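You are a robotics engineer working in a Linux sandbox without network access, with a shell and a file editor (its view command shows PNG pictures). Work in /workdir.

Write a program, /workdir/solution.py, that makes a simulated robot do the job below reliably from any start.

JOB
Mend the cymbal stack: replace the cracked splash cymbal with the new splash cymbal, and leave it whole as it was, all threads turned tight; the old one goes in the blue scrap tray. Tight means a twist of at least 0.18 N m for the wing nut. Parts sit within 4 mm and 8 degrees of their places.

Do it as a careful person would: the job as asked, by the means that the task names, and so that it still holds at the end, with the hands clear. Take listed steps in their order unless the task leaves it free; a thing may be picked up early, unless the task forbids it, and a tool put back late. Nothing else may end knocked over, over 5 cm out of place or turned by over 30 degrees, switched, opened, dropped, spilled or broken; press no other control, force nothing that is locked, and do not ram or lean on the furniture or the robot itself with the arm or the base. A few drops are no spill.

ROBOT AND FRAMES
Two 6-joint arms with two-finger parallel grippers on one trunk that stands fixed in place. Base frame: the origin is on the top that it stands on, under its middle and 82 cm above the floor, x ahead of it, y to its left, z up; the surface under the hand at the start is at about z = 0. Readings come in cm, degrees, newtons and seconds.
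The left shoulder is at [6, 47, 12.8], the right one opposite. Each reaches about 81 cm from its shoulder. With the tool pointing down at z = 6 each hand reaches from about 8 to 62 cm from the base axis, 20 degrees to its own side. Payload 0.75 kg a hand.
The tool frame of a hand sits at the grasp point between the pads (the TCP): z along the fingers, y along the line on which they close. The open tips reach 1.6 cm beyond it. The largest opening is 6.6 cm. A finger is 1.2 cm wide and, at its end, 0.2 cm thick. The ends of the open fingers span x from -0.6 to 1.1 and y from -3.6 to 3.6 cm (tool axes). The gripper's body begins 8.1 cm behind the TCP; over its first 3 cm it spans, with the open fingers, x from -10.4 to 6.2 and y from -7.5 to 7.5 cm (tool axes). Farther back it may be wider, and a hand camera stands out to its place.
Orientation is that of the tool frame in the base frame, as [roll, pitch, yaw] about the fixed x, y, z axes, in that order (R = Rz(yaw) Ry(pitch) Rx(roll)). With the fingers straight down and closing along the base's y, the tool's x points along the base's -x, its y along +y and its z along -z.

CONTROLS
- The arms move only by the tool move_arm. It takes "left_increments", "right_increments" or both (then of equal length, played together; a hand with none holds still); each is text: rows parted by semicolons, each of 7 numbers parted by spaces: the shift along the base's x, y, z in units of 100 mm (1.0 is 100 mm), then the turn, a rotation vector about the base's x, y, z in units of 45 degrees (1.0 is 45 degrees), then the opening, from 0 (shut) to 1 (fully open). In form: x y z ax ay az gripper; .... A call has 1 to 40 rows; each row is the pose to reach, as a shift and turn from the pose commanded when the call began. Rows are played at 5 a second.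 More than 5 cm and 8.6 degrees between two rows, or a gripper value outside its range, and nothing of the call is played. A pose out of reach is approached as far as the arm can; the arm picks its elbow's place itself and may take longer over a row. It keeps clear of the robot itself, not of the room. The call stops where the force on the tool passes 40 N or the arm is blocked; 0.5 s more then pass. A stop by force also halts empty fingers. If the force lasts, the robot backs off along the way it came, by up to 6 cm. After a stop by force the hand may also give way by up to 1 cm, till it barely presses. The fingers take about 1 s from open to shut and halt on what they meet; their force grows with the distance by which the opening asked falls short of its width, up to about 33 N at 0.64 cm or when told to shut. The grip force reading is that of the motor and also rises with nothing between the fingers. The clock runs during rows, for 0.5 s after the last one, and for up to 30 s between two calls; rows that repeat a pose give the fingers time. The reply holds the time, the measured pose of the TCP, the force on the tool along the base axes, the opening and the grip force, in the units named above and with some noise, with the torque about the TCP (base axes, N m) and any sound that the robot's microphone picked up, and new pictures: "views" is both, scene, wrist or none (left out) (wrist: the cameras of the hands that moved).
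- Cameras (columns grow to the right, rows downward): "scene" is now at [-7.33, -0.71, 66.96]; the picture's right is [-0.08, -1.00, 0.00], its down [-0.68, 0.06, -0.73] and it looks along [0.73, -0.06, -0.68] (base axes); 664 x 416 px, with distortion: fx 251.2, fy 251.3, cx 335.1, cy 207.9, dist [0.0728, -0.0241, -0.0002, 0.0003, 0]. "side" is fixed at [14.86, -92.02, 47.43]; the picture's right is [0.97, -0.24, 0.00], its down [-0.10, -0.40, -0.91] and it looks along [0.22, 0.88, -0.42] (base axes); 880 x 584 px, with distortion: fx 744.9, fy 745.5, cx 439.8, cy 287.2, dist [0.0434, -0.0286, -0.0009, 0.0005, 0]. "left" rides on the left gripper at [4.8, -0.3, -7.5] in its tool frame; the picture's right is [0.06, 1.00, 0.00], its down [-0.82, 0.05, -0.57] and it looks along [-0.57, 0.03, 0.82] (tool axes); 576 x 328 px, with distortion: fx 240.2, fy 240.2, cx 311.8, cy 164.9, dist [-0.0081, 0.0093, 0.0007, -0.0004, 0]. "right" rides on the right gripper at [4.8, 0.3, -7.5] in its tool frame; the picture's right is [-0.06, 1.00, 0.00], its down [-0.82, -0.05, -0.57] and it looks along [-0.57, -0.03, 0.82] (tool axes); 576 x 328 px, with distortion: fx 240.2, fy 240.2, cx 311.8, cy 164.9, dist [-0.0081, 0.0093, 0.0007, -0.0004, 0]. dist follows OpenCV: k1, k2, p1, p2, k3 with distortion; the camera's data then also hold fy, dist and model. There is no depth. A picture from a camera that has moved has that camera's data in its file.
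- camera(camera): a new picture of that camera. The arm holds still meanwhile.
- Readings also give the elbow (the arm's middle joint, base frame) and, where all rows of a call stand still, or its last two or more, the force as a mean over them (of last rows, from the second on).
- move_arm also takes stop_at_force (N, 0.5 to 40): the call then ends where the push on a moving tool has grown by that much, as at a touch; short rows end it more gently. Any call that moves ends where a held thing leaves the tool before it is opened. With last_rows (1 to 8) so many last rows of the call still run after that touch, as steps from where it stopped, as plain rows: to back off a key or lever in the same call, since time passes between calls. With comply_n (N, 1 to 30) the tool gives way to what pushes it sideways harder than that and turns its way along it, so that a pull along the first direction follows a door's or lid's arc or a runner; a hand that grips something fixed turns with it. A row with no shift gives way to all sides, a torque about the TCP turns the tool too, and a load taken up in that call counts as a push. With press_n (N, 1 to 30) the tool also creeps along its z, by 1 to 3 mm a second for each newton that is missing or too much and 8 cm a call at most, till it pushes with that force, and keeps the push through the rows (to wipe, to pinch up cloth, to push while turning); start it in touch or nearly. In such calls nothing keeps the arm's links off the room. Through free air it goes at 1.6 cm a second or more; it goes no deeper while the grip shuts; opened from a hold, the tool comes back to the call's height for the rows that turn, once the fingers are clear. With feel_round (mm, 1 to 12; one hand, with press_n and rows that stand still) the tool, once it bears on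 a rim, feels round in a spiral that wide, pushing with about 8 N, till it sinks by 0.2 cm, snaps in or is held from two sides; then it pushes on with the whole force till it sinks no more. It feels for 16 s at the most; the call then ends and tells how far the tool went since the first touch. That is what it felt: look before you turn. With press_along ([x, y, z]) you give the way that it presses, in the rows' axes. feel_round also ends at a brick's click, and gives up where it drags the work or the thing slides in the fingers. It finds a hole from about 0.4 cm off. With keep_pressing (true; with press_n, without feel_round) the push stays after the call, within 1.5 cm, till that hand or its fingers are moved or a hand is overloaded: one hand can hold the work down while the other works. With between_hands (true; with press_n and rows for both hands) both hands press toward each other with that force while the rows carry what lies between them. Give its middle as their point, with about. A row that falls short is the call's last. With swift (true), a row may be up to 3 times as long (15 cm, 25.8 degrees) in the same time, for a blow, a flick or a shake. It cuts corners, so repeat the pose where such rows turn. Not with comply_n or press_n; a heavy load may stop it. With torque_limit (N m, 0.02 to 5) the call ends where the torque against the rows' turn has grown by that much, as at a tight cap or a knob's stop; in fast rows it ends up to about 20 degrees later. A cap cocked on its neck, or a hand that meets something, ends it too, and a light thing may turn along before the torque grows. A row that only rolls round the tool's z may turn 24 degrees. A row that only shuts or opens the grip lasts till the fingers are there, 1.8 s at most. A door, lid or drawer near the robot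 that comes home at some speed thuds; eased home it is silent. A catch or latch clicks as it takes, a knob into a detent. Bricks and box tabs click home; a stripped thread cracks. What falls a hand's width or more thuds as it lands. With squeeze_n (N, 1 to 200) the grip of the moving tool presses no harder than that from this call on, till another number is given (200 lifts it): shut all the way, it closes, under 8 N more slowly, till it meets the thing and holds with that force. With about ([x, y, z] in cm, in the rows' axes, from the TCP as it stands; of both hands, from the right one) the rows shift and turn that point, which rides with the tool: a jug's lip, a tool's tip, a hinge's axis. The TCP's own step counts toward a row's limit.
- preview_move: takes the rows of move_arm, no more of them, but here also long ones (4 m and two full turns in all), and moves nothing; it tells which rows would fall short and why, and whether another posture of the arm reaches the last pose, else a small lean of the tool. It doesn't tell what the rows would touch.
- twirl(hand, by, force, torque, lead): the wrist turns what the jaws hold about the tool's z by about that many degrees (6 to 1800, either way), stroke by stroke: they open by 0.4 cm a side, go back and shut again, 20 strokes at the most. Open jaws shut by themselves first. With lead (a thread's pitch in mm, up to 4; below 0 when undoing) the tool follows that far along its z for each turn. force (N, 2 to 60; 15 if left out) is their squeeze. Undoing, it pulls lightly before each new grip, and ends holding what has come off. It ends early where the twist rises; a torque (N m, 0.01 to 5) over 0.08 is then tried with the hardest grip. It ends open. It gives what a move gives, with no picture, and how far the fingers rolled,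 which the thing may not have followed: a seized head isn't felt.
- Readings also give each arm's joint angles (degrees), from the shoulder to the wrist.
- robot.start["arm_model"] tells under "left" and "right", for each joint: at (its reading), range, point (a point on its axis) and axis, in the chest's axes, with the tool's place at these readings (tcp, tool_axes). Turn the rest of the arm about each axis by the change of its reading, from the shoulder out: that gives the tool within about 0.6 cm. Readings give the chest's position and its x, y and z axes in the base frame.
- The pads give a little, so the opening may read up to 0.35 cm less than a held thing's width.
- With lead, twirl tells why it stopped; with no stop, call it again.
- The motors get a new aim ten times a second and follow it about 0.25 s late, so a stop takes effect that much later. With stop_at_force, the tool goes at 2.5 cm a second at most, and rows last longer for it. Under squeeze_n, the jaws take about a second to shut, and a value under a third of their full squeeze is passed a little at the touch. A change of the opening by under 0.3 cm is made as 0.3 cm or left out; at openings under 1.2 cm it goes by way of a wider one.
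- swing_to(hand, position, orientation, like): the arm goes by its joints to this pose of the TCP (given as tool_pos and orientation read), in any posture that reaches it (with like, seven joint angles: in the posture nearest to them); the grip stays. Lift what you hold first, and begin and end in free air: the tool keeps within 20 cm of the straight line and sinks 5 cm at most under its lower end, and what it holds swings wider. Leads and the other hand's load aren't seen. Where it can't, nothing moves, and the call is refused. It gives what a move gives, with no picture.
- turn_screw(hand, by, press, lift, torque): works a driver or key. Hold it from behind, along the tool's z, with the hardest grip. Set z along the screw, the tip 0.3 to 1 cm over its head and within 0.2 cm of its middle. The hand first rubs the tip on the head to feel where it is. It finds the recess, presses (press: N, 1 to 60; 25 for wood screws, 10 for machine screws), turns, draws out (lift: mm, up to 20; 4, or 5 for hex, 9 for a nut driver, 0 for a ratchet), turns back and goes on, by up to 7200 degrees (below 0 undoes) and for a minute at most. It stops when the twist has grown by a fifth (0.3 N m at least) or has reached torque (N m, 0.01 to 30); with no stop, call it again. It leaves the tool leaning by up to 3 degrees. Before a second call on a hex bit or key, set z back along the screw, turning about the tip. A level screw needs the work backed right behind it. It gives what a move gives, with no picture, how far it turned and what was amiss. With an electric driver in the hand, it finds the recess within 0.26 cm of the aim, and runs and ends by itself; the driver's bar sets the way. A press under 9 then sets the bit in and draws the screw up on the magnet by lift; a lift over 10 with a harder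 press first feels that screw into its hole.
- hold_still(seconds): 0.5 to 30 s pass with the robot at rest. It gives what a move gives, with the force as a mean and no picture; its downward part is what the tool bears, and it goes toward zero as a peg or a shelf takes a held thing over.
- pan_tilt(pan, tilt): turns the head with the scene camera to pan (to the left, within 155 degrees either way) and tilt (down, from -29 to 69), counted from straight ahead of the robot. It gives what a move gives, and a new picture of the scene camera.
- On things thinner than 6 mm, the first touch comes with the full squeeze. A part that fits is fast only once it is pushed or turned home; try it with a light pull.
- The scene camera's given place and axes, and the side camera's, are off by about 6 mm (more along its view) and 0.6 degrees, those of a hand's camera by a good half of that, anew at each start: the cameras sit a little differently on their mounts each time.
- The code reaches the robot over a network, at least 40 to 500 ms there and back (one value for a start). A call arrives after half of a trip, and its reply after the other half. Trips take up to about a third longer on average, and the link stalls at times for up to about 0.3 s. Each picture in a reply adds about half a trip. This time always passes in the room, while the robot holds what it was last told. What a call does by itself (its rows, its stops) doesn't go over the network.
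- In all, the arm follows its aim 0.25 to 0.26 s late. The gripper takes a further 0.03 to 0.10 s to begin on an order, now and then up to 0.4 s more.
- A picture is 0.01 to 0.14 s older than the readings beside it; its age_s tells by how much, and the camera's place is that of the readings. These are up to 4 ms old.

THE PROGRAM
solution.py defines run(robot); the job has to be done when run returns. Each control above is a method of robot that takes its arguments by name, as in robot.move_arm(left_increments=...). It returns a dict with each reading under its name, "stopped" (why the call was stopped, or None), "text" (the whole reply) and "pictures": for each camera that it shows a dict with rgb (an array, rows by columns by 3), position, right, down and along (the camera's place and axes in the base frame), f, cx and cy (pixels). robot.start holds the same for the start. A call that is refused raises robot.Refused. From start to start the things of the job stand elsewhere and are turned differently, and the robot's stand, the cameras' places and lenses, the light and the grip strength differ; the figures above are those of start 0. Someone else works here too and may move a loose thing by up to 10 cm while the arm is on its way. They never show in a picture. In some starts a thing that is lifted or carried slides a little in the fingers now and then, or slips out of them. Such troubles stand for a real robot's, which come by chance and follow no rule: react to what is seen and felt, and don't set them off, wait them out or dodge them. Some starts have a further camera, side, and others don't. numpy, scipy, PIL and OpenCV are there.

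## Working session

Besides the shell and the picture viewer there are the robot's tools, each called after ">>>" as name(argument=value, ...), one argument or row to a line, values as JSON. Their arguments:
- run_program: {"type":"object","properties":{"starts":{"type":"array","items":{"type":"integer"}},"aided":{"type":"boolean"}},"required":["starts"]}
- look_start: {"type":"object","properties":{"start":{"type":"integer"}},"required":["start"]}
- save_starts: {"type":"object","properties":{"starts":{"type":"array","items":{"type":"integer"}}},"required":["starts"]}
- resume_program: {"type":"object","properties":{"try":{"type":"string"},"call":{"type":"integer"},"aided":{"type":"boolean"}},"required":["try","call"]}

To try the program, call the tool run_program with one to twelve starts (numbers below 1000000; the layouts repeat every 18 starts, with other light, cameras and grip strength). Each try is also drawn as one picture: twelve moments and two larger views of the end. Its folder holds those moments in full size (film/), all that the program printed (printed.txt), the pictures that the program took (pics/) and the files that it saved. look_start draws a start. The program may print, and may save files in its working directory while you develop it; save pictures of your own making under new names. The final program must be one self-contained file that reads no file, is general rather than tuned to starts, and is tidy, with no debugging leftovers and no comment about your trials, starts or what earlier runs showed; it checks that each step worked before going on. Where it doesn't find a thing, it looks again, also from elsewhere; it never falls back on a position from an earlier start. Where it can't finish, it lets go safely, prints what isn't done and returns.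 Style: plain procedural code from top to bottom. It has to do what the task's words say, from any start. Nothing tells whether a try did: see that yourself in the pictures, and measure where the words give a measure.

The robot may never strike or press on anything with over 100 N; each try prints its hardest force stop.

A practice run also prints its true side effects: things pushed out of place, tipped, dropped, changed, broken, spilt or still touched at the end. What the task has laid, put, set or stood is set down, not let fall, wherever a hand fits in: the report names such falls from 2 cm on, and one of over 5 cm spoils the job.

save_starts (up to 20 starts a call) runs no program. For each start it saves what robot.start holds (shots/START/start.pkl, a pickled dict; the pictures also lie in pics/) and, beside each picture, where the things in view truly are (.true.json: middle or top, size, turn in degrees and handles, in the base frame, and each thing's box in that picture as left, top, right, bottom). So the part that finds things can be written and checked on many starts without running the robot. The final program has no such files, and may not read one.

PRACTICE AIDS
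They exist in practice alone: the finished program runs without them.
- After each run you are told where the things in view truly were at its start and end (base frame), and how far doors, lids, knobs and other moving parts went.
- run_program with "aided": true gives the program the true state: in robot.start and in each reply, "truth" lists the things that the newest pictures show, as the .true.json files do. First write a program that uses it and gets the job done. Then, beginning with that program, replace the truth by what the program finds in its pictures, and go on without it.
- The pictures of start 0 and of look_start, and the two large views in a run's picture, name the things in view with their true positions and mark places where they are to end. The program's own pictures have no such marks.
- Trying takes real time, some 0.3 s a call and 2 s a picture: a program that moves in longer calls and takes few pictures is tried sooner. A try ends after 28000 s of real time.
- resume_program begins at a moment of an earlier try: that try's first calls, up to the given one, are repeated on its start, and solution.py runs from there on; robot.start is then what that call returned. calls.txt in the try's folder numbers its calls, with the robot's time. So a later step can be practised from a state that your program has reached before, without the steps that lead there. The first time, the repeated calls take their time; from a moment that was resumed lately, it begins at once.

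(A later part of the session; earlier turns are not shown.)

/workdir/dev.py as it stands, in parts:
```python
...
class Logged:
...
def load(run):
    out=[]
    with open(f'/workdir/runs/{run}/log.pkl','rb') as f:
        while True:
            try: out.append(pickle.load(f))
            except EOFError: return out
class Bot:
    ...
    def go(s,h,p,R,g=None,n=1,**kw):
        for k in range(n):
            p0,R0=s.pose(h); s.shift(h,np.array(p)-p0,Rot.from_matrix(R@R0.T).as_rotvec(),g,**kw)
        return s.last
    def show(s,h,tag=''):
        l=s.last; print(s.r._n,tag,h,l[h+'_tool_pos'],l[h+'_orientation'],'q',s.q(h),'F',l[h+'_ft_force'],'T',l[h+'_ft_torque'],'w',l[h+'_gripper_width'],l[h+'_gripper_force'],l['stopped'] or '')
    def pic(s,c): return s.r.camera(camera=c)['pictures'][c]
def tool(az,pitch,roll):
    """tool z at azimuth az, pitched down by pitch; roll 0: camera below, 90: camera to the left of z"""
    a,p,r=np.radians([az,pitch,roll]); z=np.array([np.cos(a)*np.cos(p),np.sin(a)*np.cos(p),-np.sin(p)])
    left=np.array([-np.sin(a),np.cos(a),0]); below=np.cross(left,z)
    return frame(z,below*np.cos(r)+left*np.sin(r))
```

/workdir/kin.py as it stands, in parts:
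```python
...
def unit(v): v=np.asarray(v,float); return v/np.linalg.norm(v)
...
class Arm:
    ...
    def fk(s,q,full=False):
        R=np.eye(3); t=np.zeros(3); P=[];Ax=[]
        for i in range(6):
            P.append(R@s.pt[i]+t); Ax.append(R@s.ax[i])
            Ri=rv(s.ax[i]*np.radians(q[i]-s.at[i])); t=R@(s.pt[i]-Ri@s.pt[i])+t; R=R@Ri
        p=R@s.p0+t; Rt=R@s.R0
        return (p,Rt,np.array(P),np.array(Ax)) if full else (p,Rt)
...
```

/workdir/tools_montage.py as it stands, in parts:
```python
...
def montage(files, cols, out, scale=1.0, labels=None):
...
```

View /workdir/v/a.png

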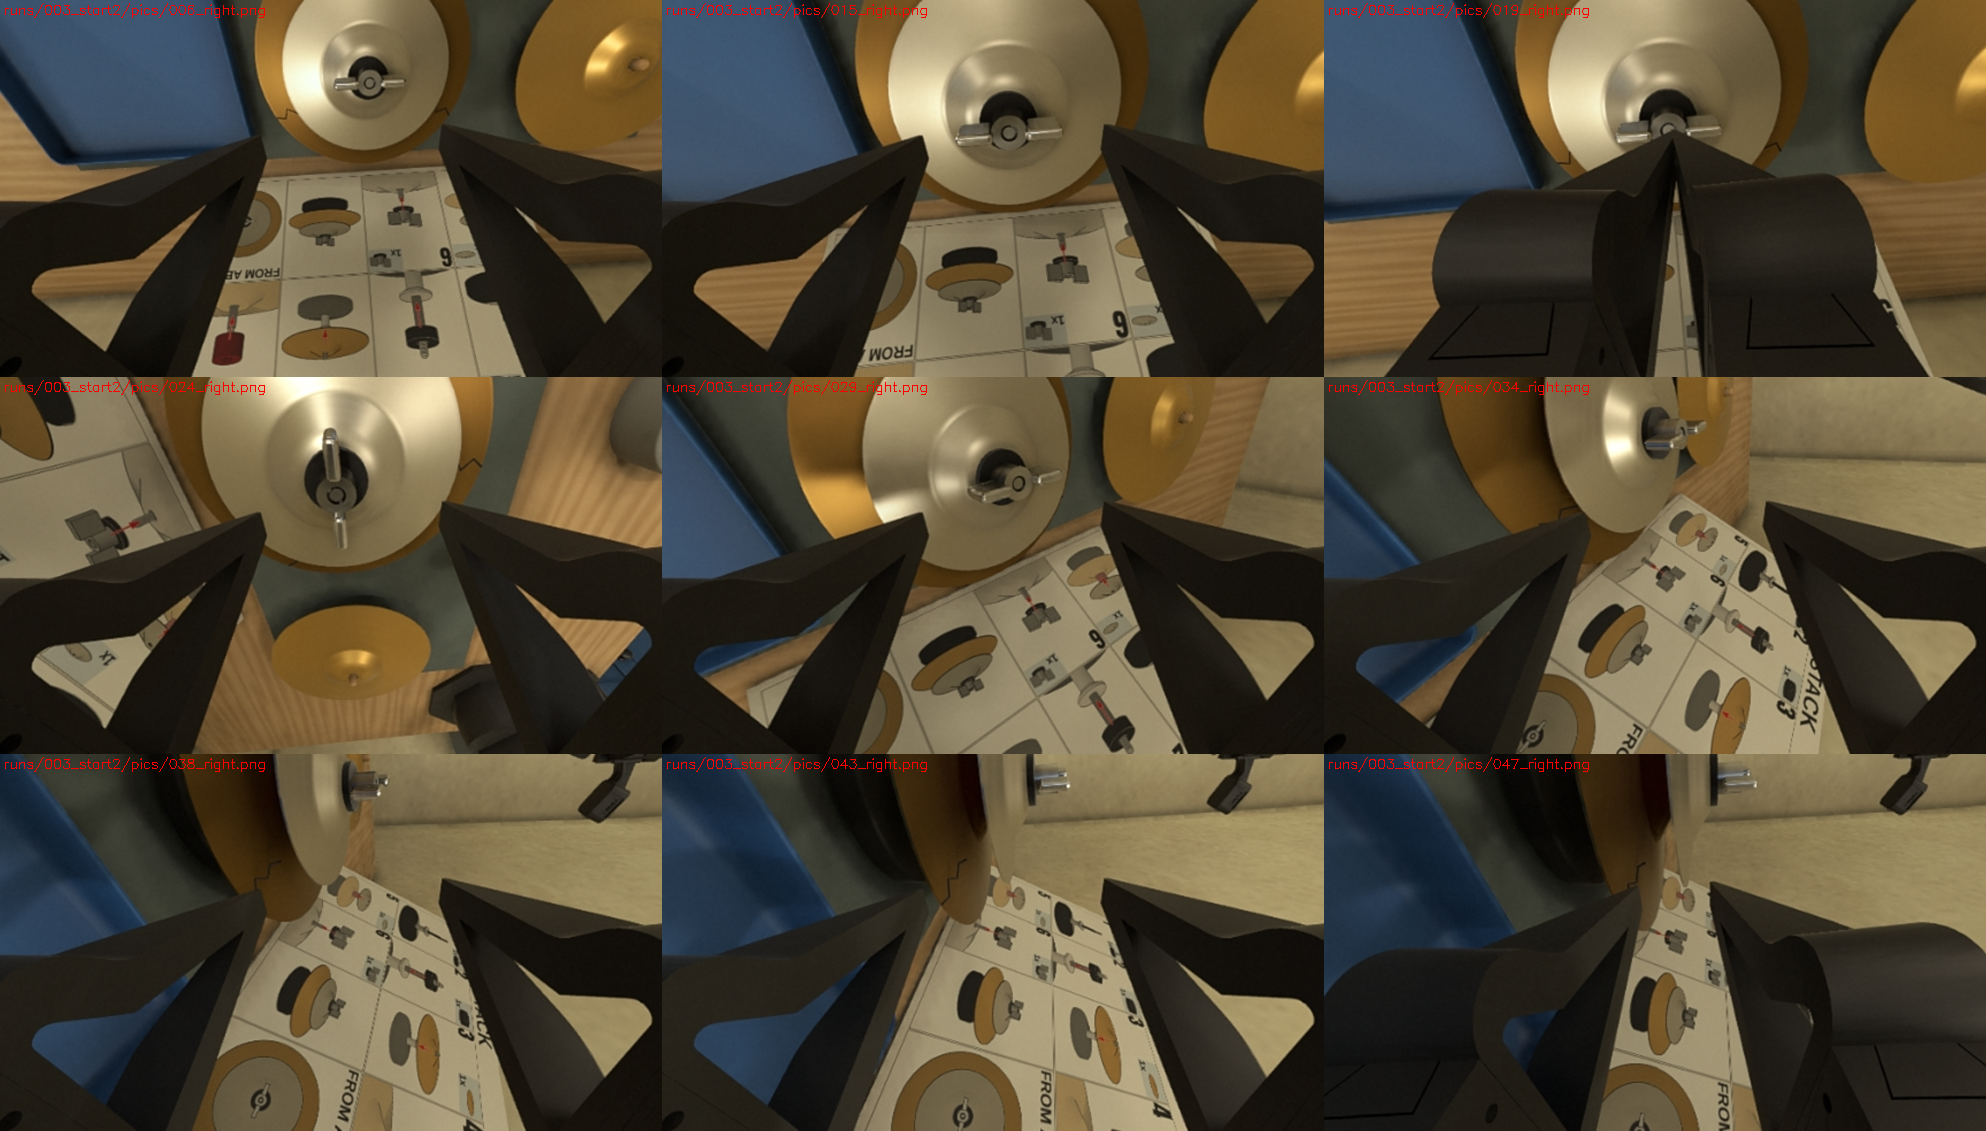

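```bash
cd /workdir; cat > vis.py <<'E'
import cv2, json, glob, numpy as np
from kin import *
def loadpic(path):
    c=json.load(open(path[:-4]+'.json')); c={k:(np.array(v) if isinstance(v,list) else v) for k,v in c.items()}
    c['rgb']=cv2.imread(path)[:,:,::-1].copy(); return c
def campose(c):
    R=np.column_stack([c['right'],c['down'],c['along']]); u,_,vt=np.linalg.svd(R); return np.array(c['position'],float),u@vt
def project(c,P,pose=None):
    p,R=pose or campose(c); X=(np.atleast_2d(P)-p)@R; z=np.maximum(X[:,2],1e-3); x=X[:,0]/z; y=X[:,1]/z
    k1,k2,p1,p2,k3=c.get('dist',[0]*5); r2=np.minimum(x*x+y*y,3.0); d=1+k1*r2+k2*r2*r2+k3*r2**3
    xd=x*d+2*p1*x*y+p2*(r2+2*x*x); yd=y*d+p1*(r2+2*y*y)+2*p2*x*y
    return np.column_stack([c['f']*xd+c['cx'],c.get('fy',c['f'])*yd+c['cy']])
def circle(cen,r,n=120,R=np.eye(3)):
    a=np.linspace(0,2*np.pi,n,endpoint=False); return np.array(cen)+np.column_stack([r*np.cos(a),r*np.sin(a),0*a])@R.T
def rect(cen,sx,sy,n=30):
    t=np.linspace(-1,1,n); o=np.ones(n)
    return np.array(cen)+np.vstack([np.column_stack([a*sx/2,b*sy/2,0*t]) for a,b in[(t,o),(t,-o),(o,t),(-o,t)]])
def draw(c,sets,pose=None,scale=2,box=None):
    im=cv2.resize(c['rgb'][:,:,::-1],None,fx=scale,fy=scale,interpolation=cv2.INTER_CUBIC)
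    for P in sets:
        for u,v in (project(c,P,pose)+.5)*scale-.5:
            if abs(u)<1e4 and abs(v)<1e4: cv2.circle(im,(int(round(u)),int(round(v))),1,(255,0,255),-1)
    if box: im=im[box[1]*scale:box[3]*scale,box[0]*scale:box[2]*scale]
    return im
E
python3 - <<'E'
import sys; sys.path.insert(0,'/workdir')
from vis import *; from tools_montage import montage
S=np.array([28.3,0,0])
sets=[circle(S+[0,0,9.1],7),circle(S+[0,0,6.1],10),circle(S+[1,26,4.2],10),rect(S+[-2.5,-25,3.6],23.5,23.5),rect(S+[-2.5,-.5,.8],28,74),circle(S+[0,0,13],.4,12),circle(S+[0,0,11.3],1.6,30)]
fs=[f'runs/003_start2/pics/{n}.png' for n in['006_right','015_right','024_right','038_right','062_right','063_scene']]
montage([draw(loadpic(f),sets)for f in fs],2,'v/a.png',.75,fs)
E
```

```text
(no output)
```

View /workdir/v/a.png

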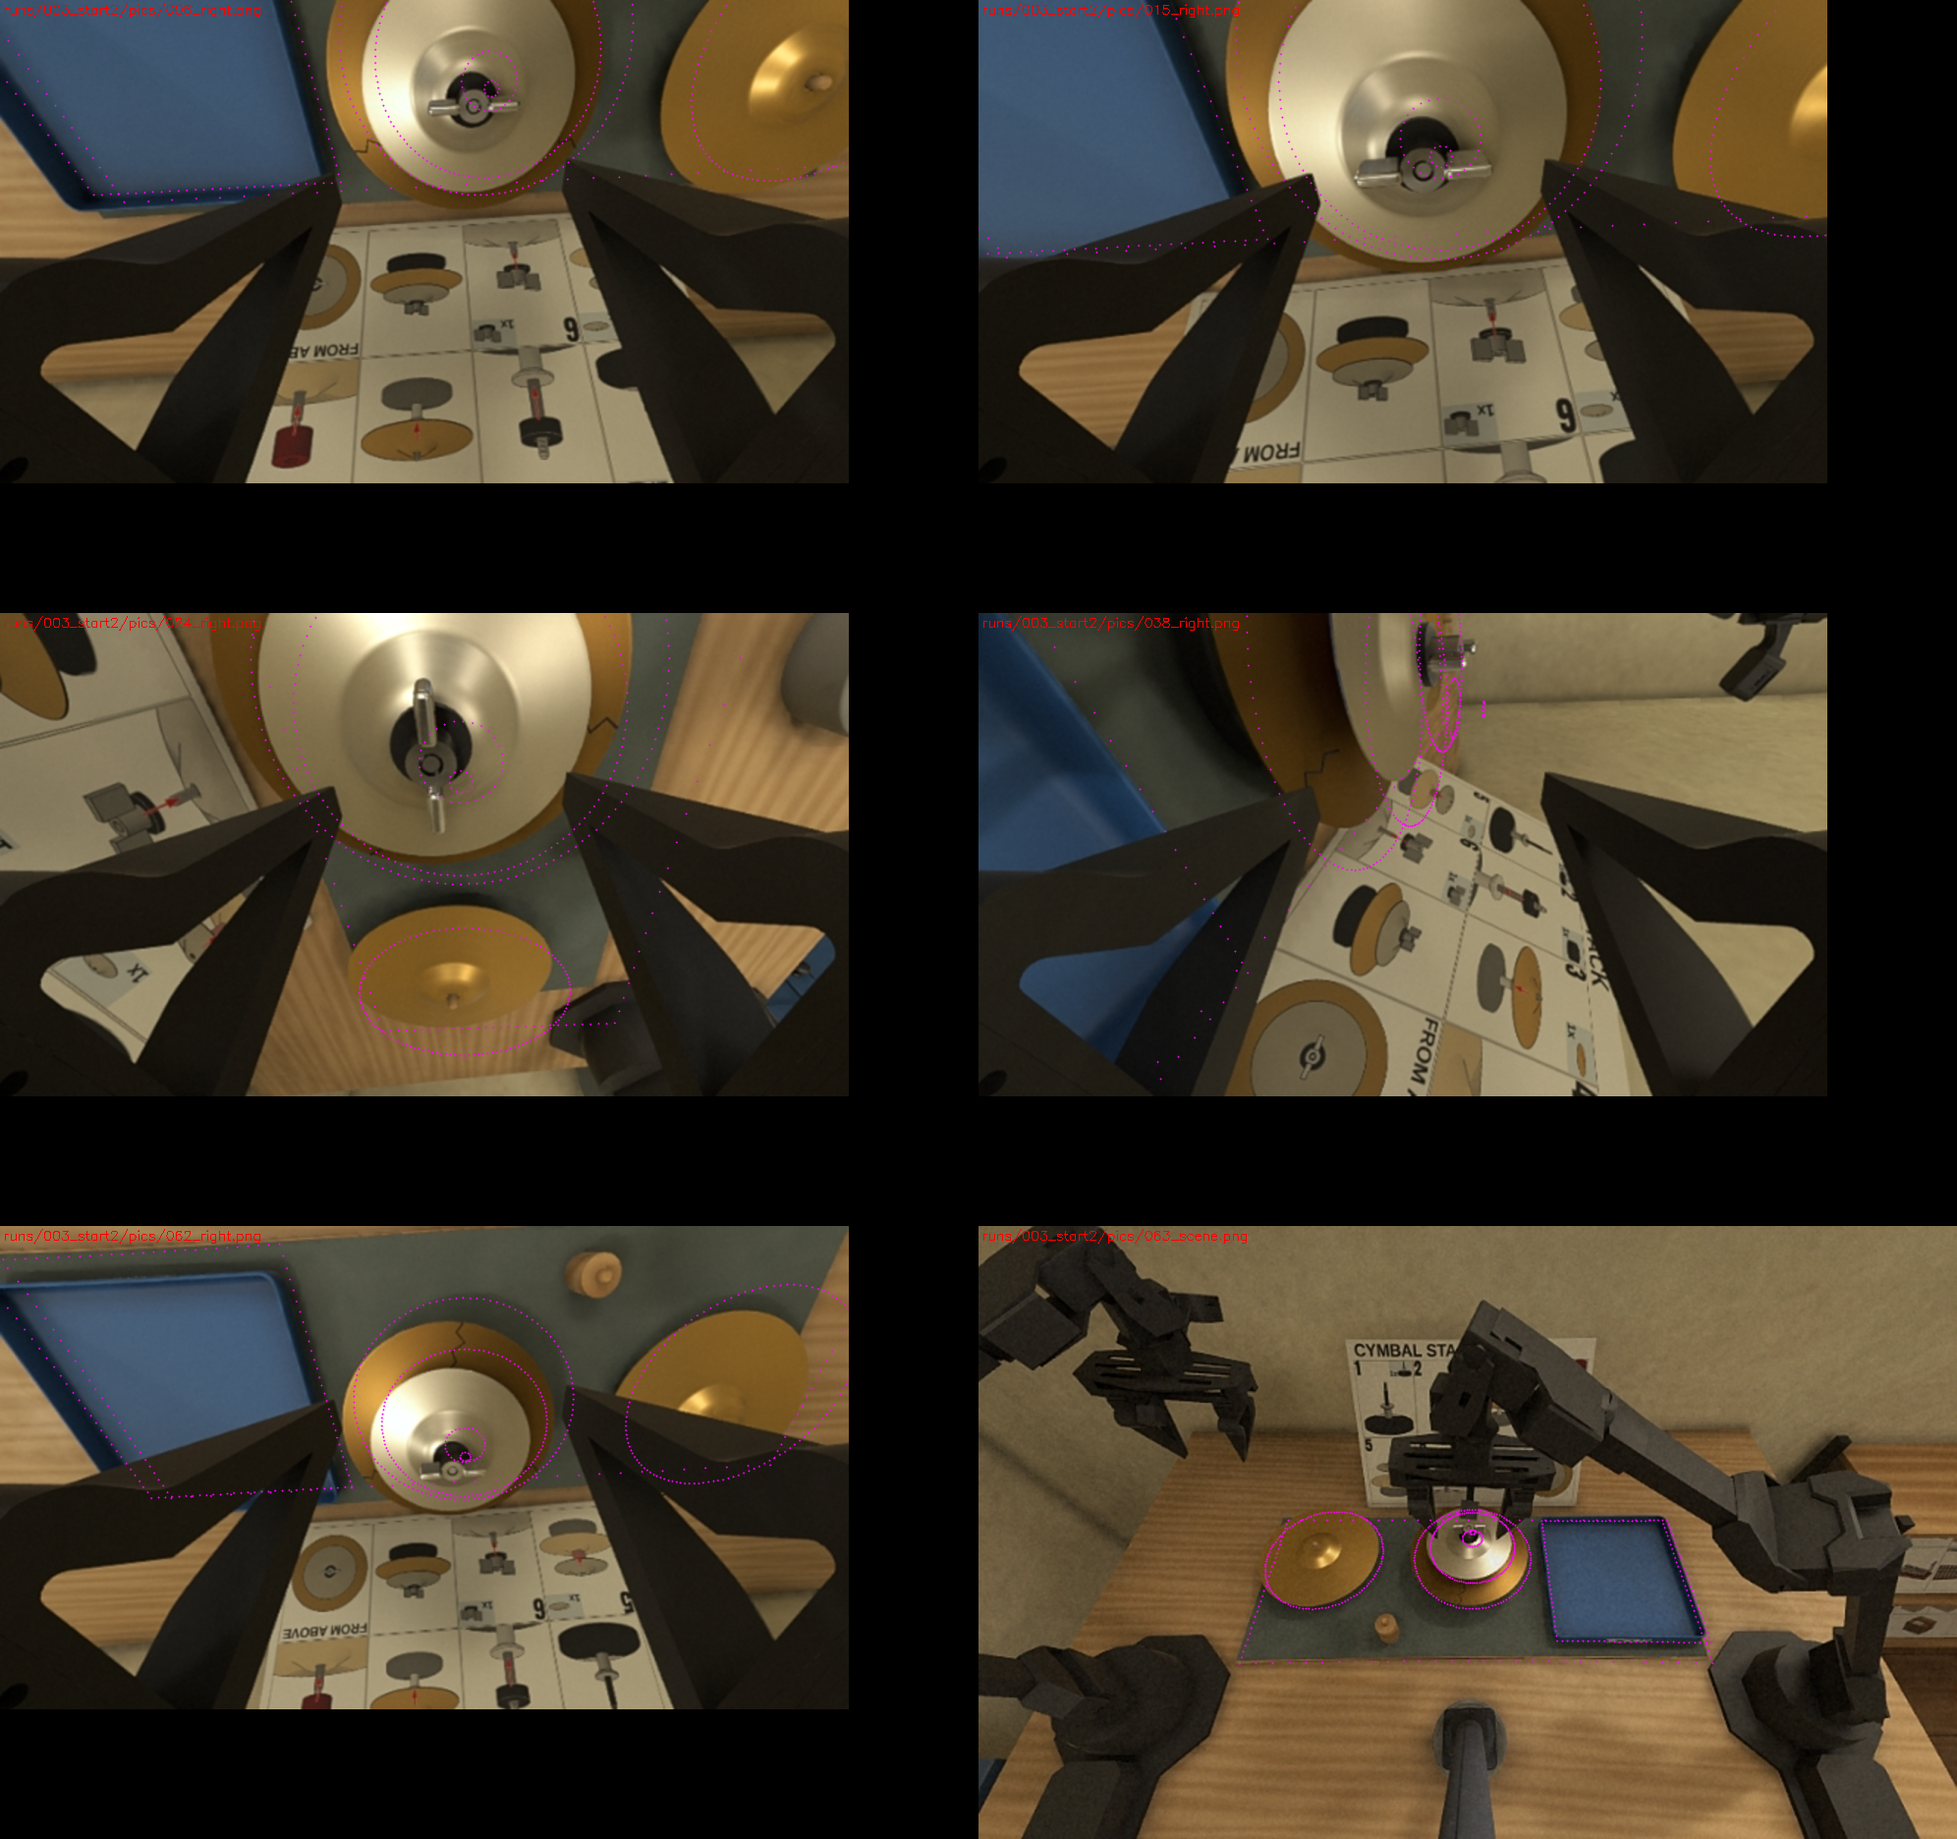

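```bash
cd /workdir; cat > fit.py <<'E'
import cv2, numpy as np
from scipy.ndimage import map_coordinates
from vis import *
def logimg(c,s=.8):
    return cv2.GaussianBlur(np.log(c['rgb'].astype(np.float32)+20),(0,0),s)
def sample(img,uv):
    sh=uv.shape[:-1]; m=uv.reshape(-1,1,2).astype(np.float32); n=len(m)
    pad=(-n)%1000; m=np.concatenate([m,np.zeros((pad,1,2),np.float32)]).reshape(-1,1000,2)
    o=cv2.remap(img,m,None,cv2.INTER_LINEAR,borderMode=cv2.BORDER_REPLICATE)
    return o.reshape(n+pad,-1)[:n].reshape(*sh,-1)
def ring(cen,r,n=90,R=np.eye(3)):
    a=np.linspace(0,2*np.pi,n,endpoint=False); e=np.column_stack([np.cos(a),np.sin(a),0*a])@R.T
    return np.array(cen)+r*e, np.cross(R[:,2],e)
def seg(a,b,n):
    a,b=np.array(a,float),np.array(b,float); t=(np.arange(n)+.5)/n
    return a+t[:,None]*(b-a), np.tile(unit(b-a),(n,1))
def square(cen,sx,sy,n,cut=0):
    x,y=sx/2,sy/2; c=np.array(cen)
    L=[seg(c+[x,-y+cut,0],c+[x,y-cut,0],n),seg(c+[x-cut,y,0],c+[-x+cut,y,0],n),seg(c+[-x,y-cut,0],c+[-x,-y+cut,0],n),seg(c+[-x+cut,-y,0],c+[x-cut,-y,0],n)]
    return np.vstack([l[0] for l in L]),np.vstack([l[1] for l in L])
def hidden(eye,P,discs):
    h=np.zeros(len(P),bool)
    for cen,r in discs:
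        d=P-eye; t=(cen[2]-eye[2])/np.where(abs(d[:,2])<1e-6,1e-6,d[:,2]); X=eye+t[:,None]*d
        h|=(t>0)&(t<.995)&(np.hypot(X[:,0]-cen[0],X[:,1]-cen[1])<r)
    return h
def fingermask(c):
    g=cv2.GaussianBlur(c['rgb'].max(2),(0,0),1.); H,W=g.shape
    m=(g<62).astype(np.uint8); m[:105]=0
    m=cv2.morphologyEx(m,cv2.MORPH_OPEN,np.ones((5,5),np.uint8))
    n,lab=cv2.connectedComponents(m); keep=np.unique(lab[-3:]); m=np.isin(lab,keep[keep>0]).astype(np.uint8)
    return cv2.dilate(m,np.ones((11,11),np.uint8))
def moved(pose,x,pivot):
    D=rv(x[3:]); return pivot+D@(pose[0]-pivot)+x[:3], D@pose[1]
def normals(c,pose,P,T):
    uv=project(c,P,pose); t=project(c,P+.02*T,pose)-uv; t/=np.linalg.norm(t,axis=1)[:,None]+1e-12
    return uv,np.column_stack([t[:,1],-t[:,0]])
def inside(c,pose,P,uv,mask,m=3):
    H,W=c['rgb'].shape[:2]; ok=(uv[:,0]>m)&(uv[:,0]<W-1-m)&(uv[:,1]>m)&(uv[:,1]<H-1-m)&(((P-pose[0])@pose[1])[:,2]>1)
    ok[ok]=mask[uv[ok,1].round().astype(int),uv[ok,0].round().astype(int)]==0
    return ok
def findedge(img,uv,n,L):
    s=np.arange(-L-1,L+1.01,.5); t=np.column_stack([-n[:,1],n[:,0]])
    pr=sum(sample(img,uv[:,None]+s[None,:,None]*n[:,None]+k*t[:,None]) for k in(-1.5,0,1.5))/3
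    g=np.linalg.norm(pr[:,2:]-pr[:,:-2],axis=2); s=s[1:-1]
    peak=(g[:,1:-1]>=g[:,:-2])&(g[:,1:-1]>=g[:,2:])
    sc=np.where(peak,np.minimum(g[:,1:-1],.12)+.1*g[:,1:-1],0)*np.exp(-.5*(s[1:-1]/L)**2)
    i=sc.argmax(1)+1; r=np.arange(len(i)); a,b,d=g[r,i-1],g[r,i],g[r,i+1]
    return s[i]+.25*(a-d)/np.minimum(a-2*b+d,-1e-6), np.where(sc.max(1)>0,b,0)
def fitpose(c,P,T,discs,pivot,mask,coarse=True,pose0=None,sig=(1.,.1)):
    img=logimg(c); pose0=pose0 or campose(c); x=np.zeros(6)
    vis=~hidden(pose0[0],P,discs); P,T=P[vis],T[vis]
    if coarse:
        big=logimg(c,2.); gx=cv2.Sobel(big,-1,1,0)/8; gy=cv2.Sobel(big,-1,0,1)/8
        J=np.dstack([(gx*gx).sum(2),(gx*gy).sum(2),(gy*gy).sum(2)]); J[mask>0]=0
        def score(x):
            pose=moved(pose0,x,pivot); uv,n=normals(c,pose,P,T); ok=inside(c,pose,P,uv,mask)
            j=J[uv[ok,1].round().astype(int),uv[ok,0].round().astype(int)]; n=n[ok]
            a=j[:,0]*n[:,0]**2+2*j[:,1]*n[:,0]*n[:,1]+j[:,2]*n[:,1]**2; tot=j[:,0]+j[:,2]
            return (np.minimum(np.sqrt(tot)/.05,1)*((a/(tot+1e-9))**4-.3)).sum()
        rng=np.random.default_rng(0); sd=np.array([.4]*3+[.06]*3)
        X=rng.normal(size=(1500,6))*sd
        for k in(.3,.15,.08):
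            sc=np.array([score(v) for v in X]); top=X[np.argsort(-sc)[:20]]
            X=np.vstack([top,np.repeat(top,15,0)+rng.normal(size=(300,6))*sd*k])
        x=top[0]
    W0=np.diag([1/sig[0]**2]*3+[1/sig[1]**2]*3)
    for L,cs in[(8,3),(6,2),(5,1.5),(4,1),(3,.7),(2,.5),(2,.5),(2,.5)]:
        pose=moved(pose0,x,pivot); uv,n=normals(c,pose,P,T); ok=inside(c,pose,P,uv,mask)
        uv,n,Q=uv[ok],n[ok],P[ok]; d,g=findedge(img,uv,n,L)
        Jm=np.column_stack([((project(c,Q,moved(pose0,x+1e-4*e,pivot))-uv)*n).sum(1)/1e-4 for e in np.eye(6)])
        dx=np.zeros(6)
        for _ in range(5):
            w=np.clip(g/.06,0,1)**2/(1+((d-Jm@dx)/cs)**2)/4
            Hh=Jm.T@(w[:,None]*Jm)+W0; dx=np.linalg.solve(Hh,Jm.T@(w*d)-W0@x)
        x=x+dx
    return x,moved(pose0,x,pivot),np.linalg.inv(Hh),((abs(d)<1)&(g>.03)).mean(),len(d)
E
cat > t1.py <<'E'
from fit import *; from dev import *; from tools_montage import montage
np.set_printoptions(precision=2,suppress=True,linewidth=200)
run='003_start2'; L=load(run); st=L[0][3]; arm=Arm(st,'right')
S=np.array([28.3,0,0])
cur=[ring(S+[0,0,9.15],7,120),ring(S+[0,0,6.15],10,120),ring(S+[1,26,4.25],10),square(S+[-2.5,-25,3.6],23.5,23.5,20,2),square(S+[-2.5,-.5,.8],28,74,30),ring(S+[0,0,11.3],1.6,30)]
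P=np.vstack([c[0] for c in cur]);T=np.vstack([c[1] for c in cur])
discs=[(S+[0,0,9.15],7),(S+[0,0,6.15],10),(S+[1,26,4.25],10),(S+[-2.5,-25,3.6],13),(S+[0,0,10.8],2.)]
fs=sorted(glob.glob(f'runs/{run}/pics/*_right.png')); k=0; ims=[]
for n,name,kw,r in L:
    if 'right_tool_pos' in r: last=r
    if 'right' in r.get('pictures',{}):
        c=loadpic(fs[k]); k+=1; tcp=np.array(last['right_tool_pos']); q=np.array(last['right_joint angles'])[arm.idx]
        x,pose,C,good,m=fitpose(c,P,T,discs,tcp,fingermask(c))
        dq=np.degrees(np.linalg.solve(arm.jac(q),x))
        print(n,q,'dp',x[:3],'dw',np.degrees(x[3:]),'dq',dq,'sd',np.sqrt(np.diag(C))[:3],round(good,2),m)
        ims.append(draw(c,[P[~hidden(pose[0],P,discs)]],pose,1))
montage(ims,4,'v/a.png',.8)
E
time python3 t1.py
```

```text
0 [ 52.5  20.6  56.3   0.  104.   52.2] dp [-0.62  0.61  0.78] dw [3.39 1.65 0.05] dq [-0.39 -0.77 -0.35  3.47 -0.57  0.34] sd [0.16 0.07 0.05] 0.89 218
5 [ 63.3  43.7  14.6  -0.1 121.1  63.2] dp [-0.41  0.3   0.53] dw [2.8  2.57 0.89] dq [-0.84 -1.41  1.61  4.18 -1.54  0.47] sd [0.14 0.09 0.06] 0.96 241
9 [ 64.7  38.4  35.1   0.  106.4  64.7] dp [-0.51  0.3   0.74] dw [3.38 2.76 0.05] dq [-0.87 -1.7   1.61  4.11 -1.79  0.25] sd [0.1  0.06 0.04] 0.97 216
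13 [64.6 35.  48.   0.1 96.7 64.5] dp [-0.51  0.4   0.75] dw [ 3.44  3.01 -0.73] dq [-0.92 -1.25  0.75  4.23 -1.31  0.32] sd [0.07 0.06 0.03] 0.95 185
17 [64.6 35.5 46.9  0.1 97.3 64.6] dp [-0.4   0.35  0.71] dw [ 3.54  3.48 -0.82] dq [-1.23 -1.11  0.59  4.7  -1.18  0.22] sd [0.07 0.05 0.03] 0.96 166
21 [ 64.7  36.2  47.4  -0.1  97.2 -25.6] dp [-0.77  0.13  0.76] dw [ 3.64  3.29 -0.78] dq [-0.91 -2.45  2.82  4.56 -2.25  0.38] sd [0.05 0.03 0.03] 0.93 263
25 [55.9  8.9 93.3 20.4 54.3 47.4] dp [-0.04  0.11  1.29] dw [ 3.6   2.3  -2.38] dq [-1.08 -1.51  0.76  4.05 -1.04  0.11] sd [0.07 0.03 0.04] 0.91 221
29 [ 41.3  -3.4 125.6  79.7  41.5 -16.3] dp [ 1.01 -0.57  1.3 ] dw [ 2.83  1.34 -4.37] dq [-1.46 -1.82  1.11  4.1  -0.87  0.01] sd [0.09 0.06 0.09] 0.8 172
33 [ 31.6   2.7 138.6 105.9  59.  -51.6] dp [ 0.21 -0.9   0.85] dw [ 1.71 -0.   -9.63] dq [ 1.51 -5.14  6.32 11.77 -5.04 -4.2 ] sd [0.3  0.08 0.11] 0.76 141
37 [ 30.4  15.7 140.8 116.3  73.5 -68.7] dp [ 0.48 -0.83  0.7 ] dw [ 2.44 -1.6  -0.55] dq [-2.01  0.08  0.54 -0.2   3.02 -2.21] sd [0.51 0.14 0.09] 0.45 186
41 [ 32.4  19.3 139.5 119.1  74.  -71.7] dp [-0.46  0.01  0.08] dw [5.81 1.97 9.93] dq [ -3.88   6.45  -5.45 -11.58  10.4    3.12] sd [0.17 0.09 0.05] 0.32 280
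45 [ 32.6  -8.6 131.9  89.4  52.1 -27.5] dp [ 0.97 -0.77  1.23] dw [ 2.88  0.4  -4.36] dq [-1.55 -2.07  1.53  4.27 -0.91 -0.85] sd [0.13 0.08 0.11] 0.84 165
49 [ 62.   29.8  36.6  -0.1 113.4 -28.1] dp [-0.68 -0.01  0.68] dw [3.66 3.11 0.32] dq [-1.15 -2.61  3.1   4.88 -2.27  0.48] sd [0.13 0.06 0.08] 0.93 364
53 [ 75.2  34.8  27.1   0.4 117.5  75.5] dp [-0.43  0.23  0.78] dw [2.69 3.26 0.6 ] dq [-1.03 -0.56 -0.64  4.34 -0.57  0.41] sd [0.13 0.07 0.08] 0.88 338
real	0m5.948s
user	0m6.037s
sys	0m0.104s
```

View /workdir/v/a.png

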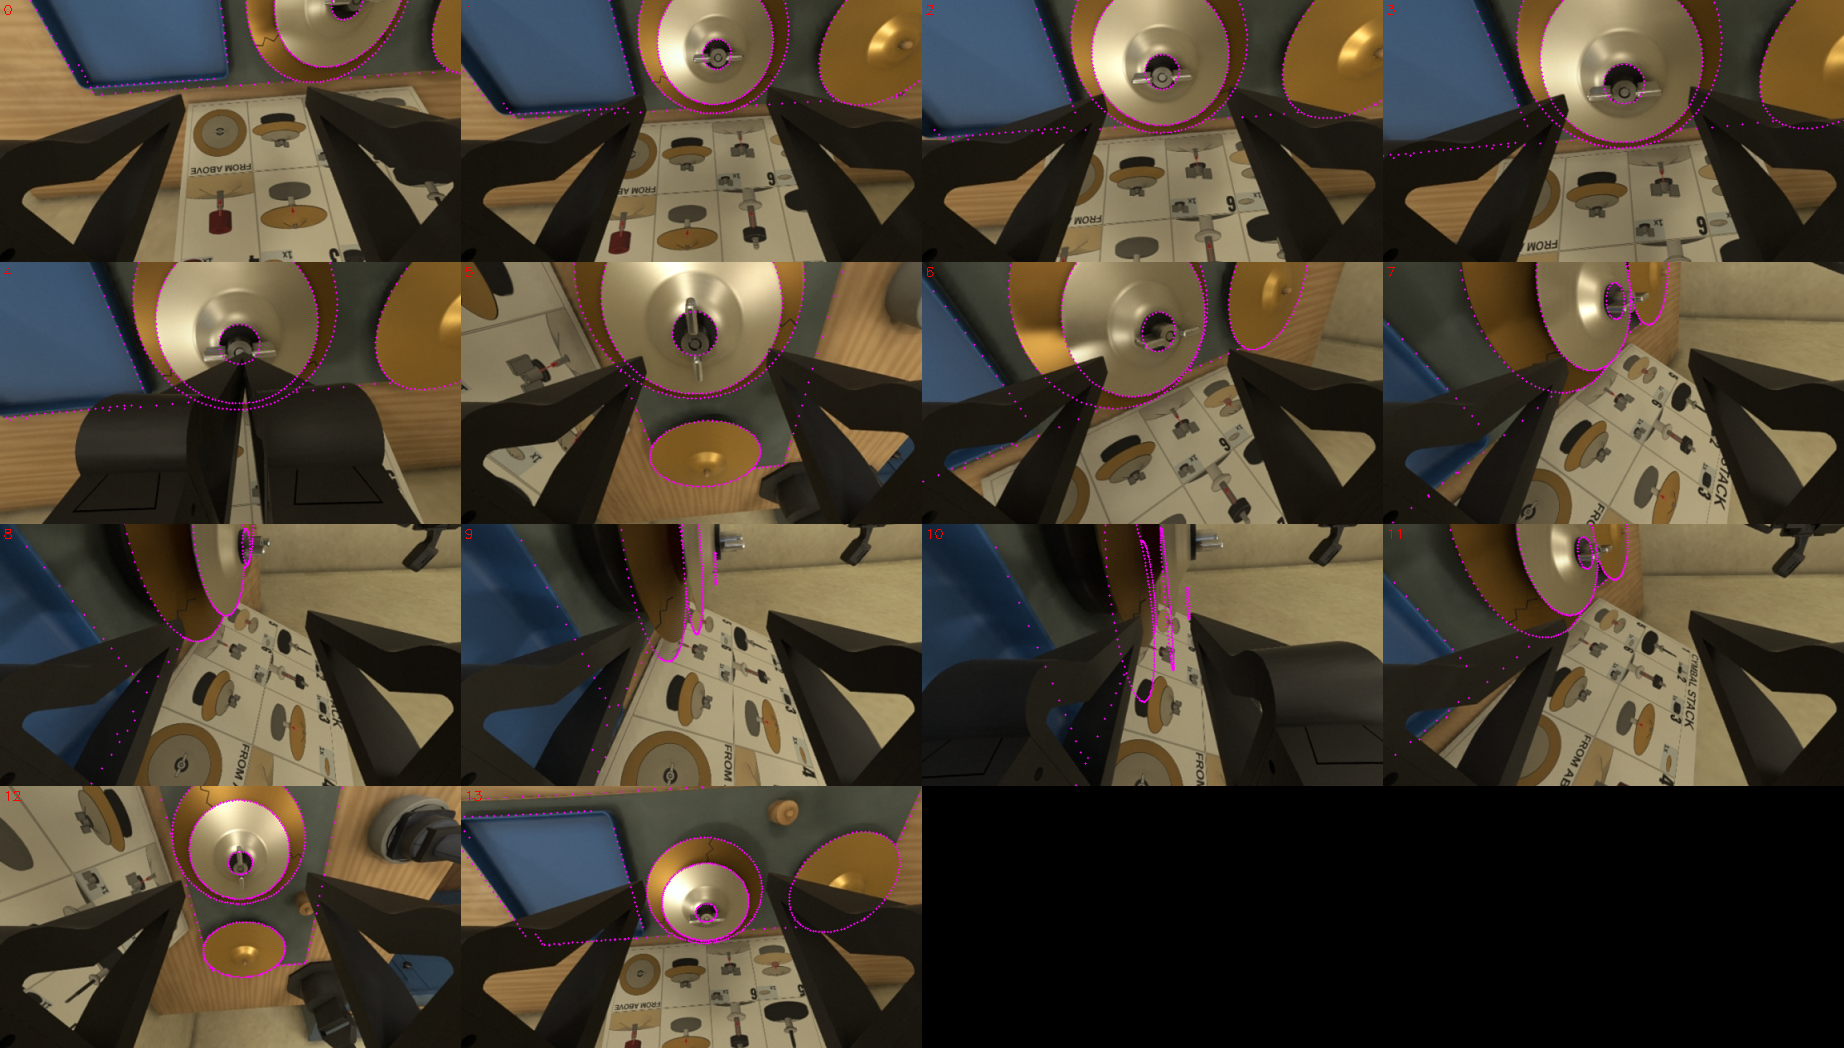

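```bash
cd /workdir; cat >> dev.py <<'E'
def jmove(b,h,q1,g=None,**kw):
    """joint-space line played as rows"""
    a=b.arm[h]; q0=b.q(h); p0,R0=a.fk(q0); g=b.grip[h] if g is None else g
    ts=np.linspace(0,1,401); rows=[]; lp,lR=p0,R0
    for t in ts[1:]:
        p,R=a.fk(q0+(q1-q0)*t)
        if t==1 or np.linalg.norm(p-lp)>3.5 or Rot.from_matrix(R@lR.T).magnitude()>np.radians(7.5):
            rows.append((p,R)); lp,lR=p,R
    rows.append(rows[-1])
    while rows:
        part,rows=rows[:20],rows[20:]
        b.rows(h,[(p-p0,Rot.from_matrix(R@R0.T).as_rotvec(),g) for p,R in part],**kw); p0,R0=part[-1]
E
cat > solution.py <<'E'
import sys
sys.path.insert(0,'/workdir')
from dev import *
np.set_printoptions(precision=1,suppress=True)
def run(robot):
    robot=Logged(robot); b=Bot(robot)
    T={t['name']:t for t in robot.start['truth']}
    S=np.array(T['wing nut']['centre']); S[2]=0
    rng=np.random.default_rng(1)
    for h,sg in(('left',1),('right',-1)):
        b.go(h,[22,sg*36,32],tool(0,90,0))
    robot.pan_tilt(pan=0,tilt=55)
    for h,sg in(('left',1),('right',-1)):
        a=b.arm[h]; home=b.q(h); done=0
        while done<24:
            q=np.array([rng.uniform(0,90),rng.uniform(-30,45),rng.uniform(30,145),rng.uniform(-130,130),rng.uniform(20,115),rng.uniform(-170,170)])
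            p,R=a.fk(q); cam=p+R@[4.8,0,-7.5]; v=(S+[0,0,7]-cam)@R
            look=np.degrees(np.arctan2(-v[0],v[2])); side=np.degrees(np.arctan2(v[1],np.hypot(v[0],v[2])))
            if not(10<look<30 and abs(side)<20 and 15<np.linalg.norm(v)<38): continue
            q0=b.q(h)
            if np.abs(q-q0).max()>110: continue
            ok=True
            for t in np.linspace(0,1,30):
                p,R,P,_=a.fk(q0+(q-q0)*t,True)
                pts=p+np.array([[x,y,z] for x in(-10.5,6.2) for y in(-7.5,7.5) for z in(-7,-14)]+[[0,3.6,1.6],[0,-3.6,1.6],[0,0,-20]])@R.T
                if (pts[:,2]<17).any() or ((pts[:,0]>S[0]+10+.5*pts[:,2])&(pts[:,2]<31)).any() or (pts[:,0]>S[0]+24).any() or ((np.abs(pts[:,1])<12)&(pts[:,0]<9)).any() or (sg*pts[:,1]<-16).any(): ok=False
            if not ok: continue
            jmove(b,h,q); b.show(h); b.pic(h); done+=1
        b.go(h,b.pose(h)[0]+[0,0,3],b.pose(h)[1]); jmove(b,h,home)
E
```

```text
(no output)
```

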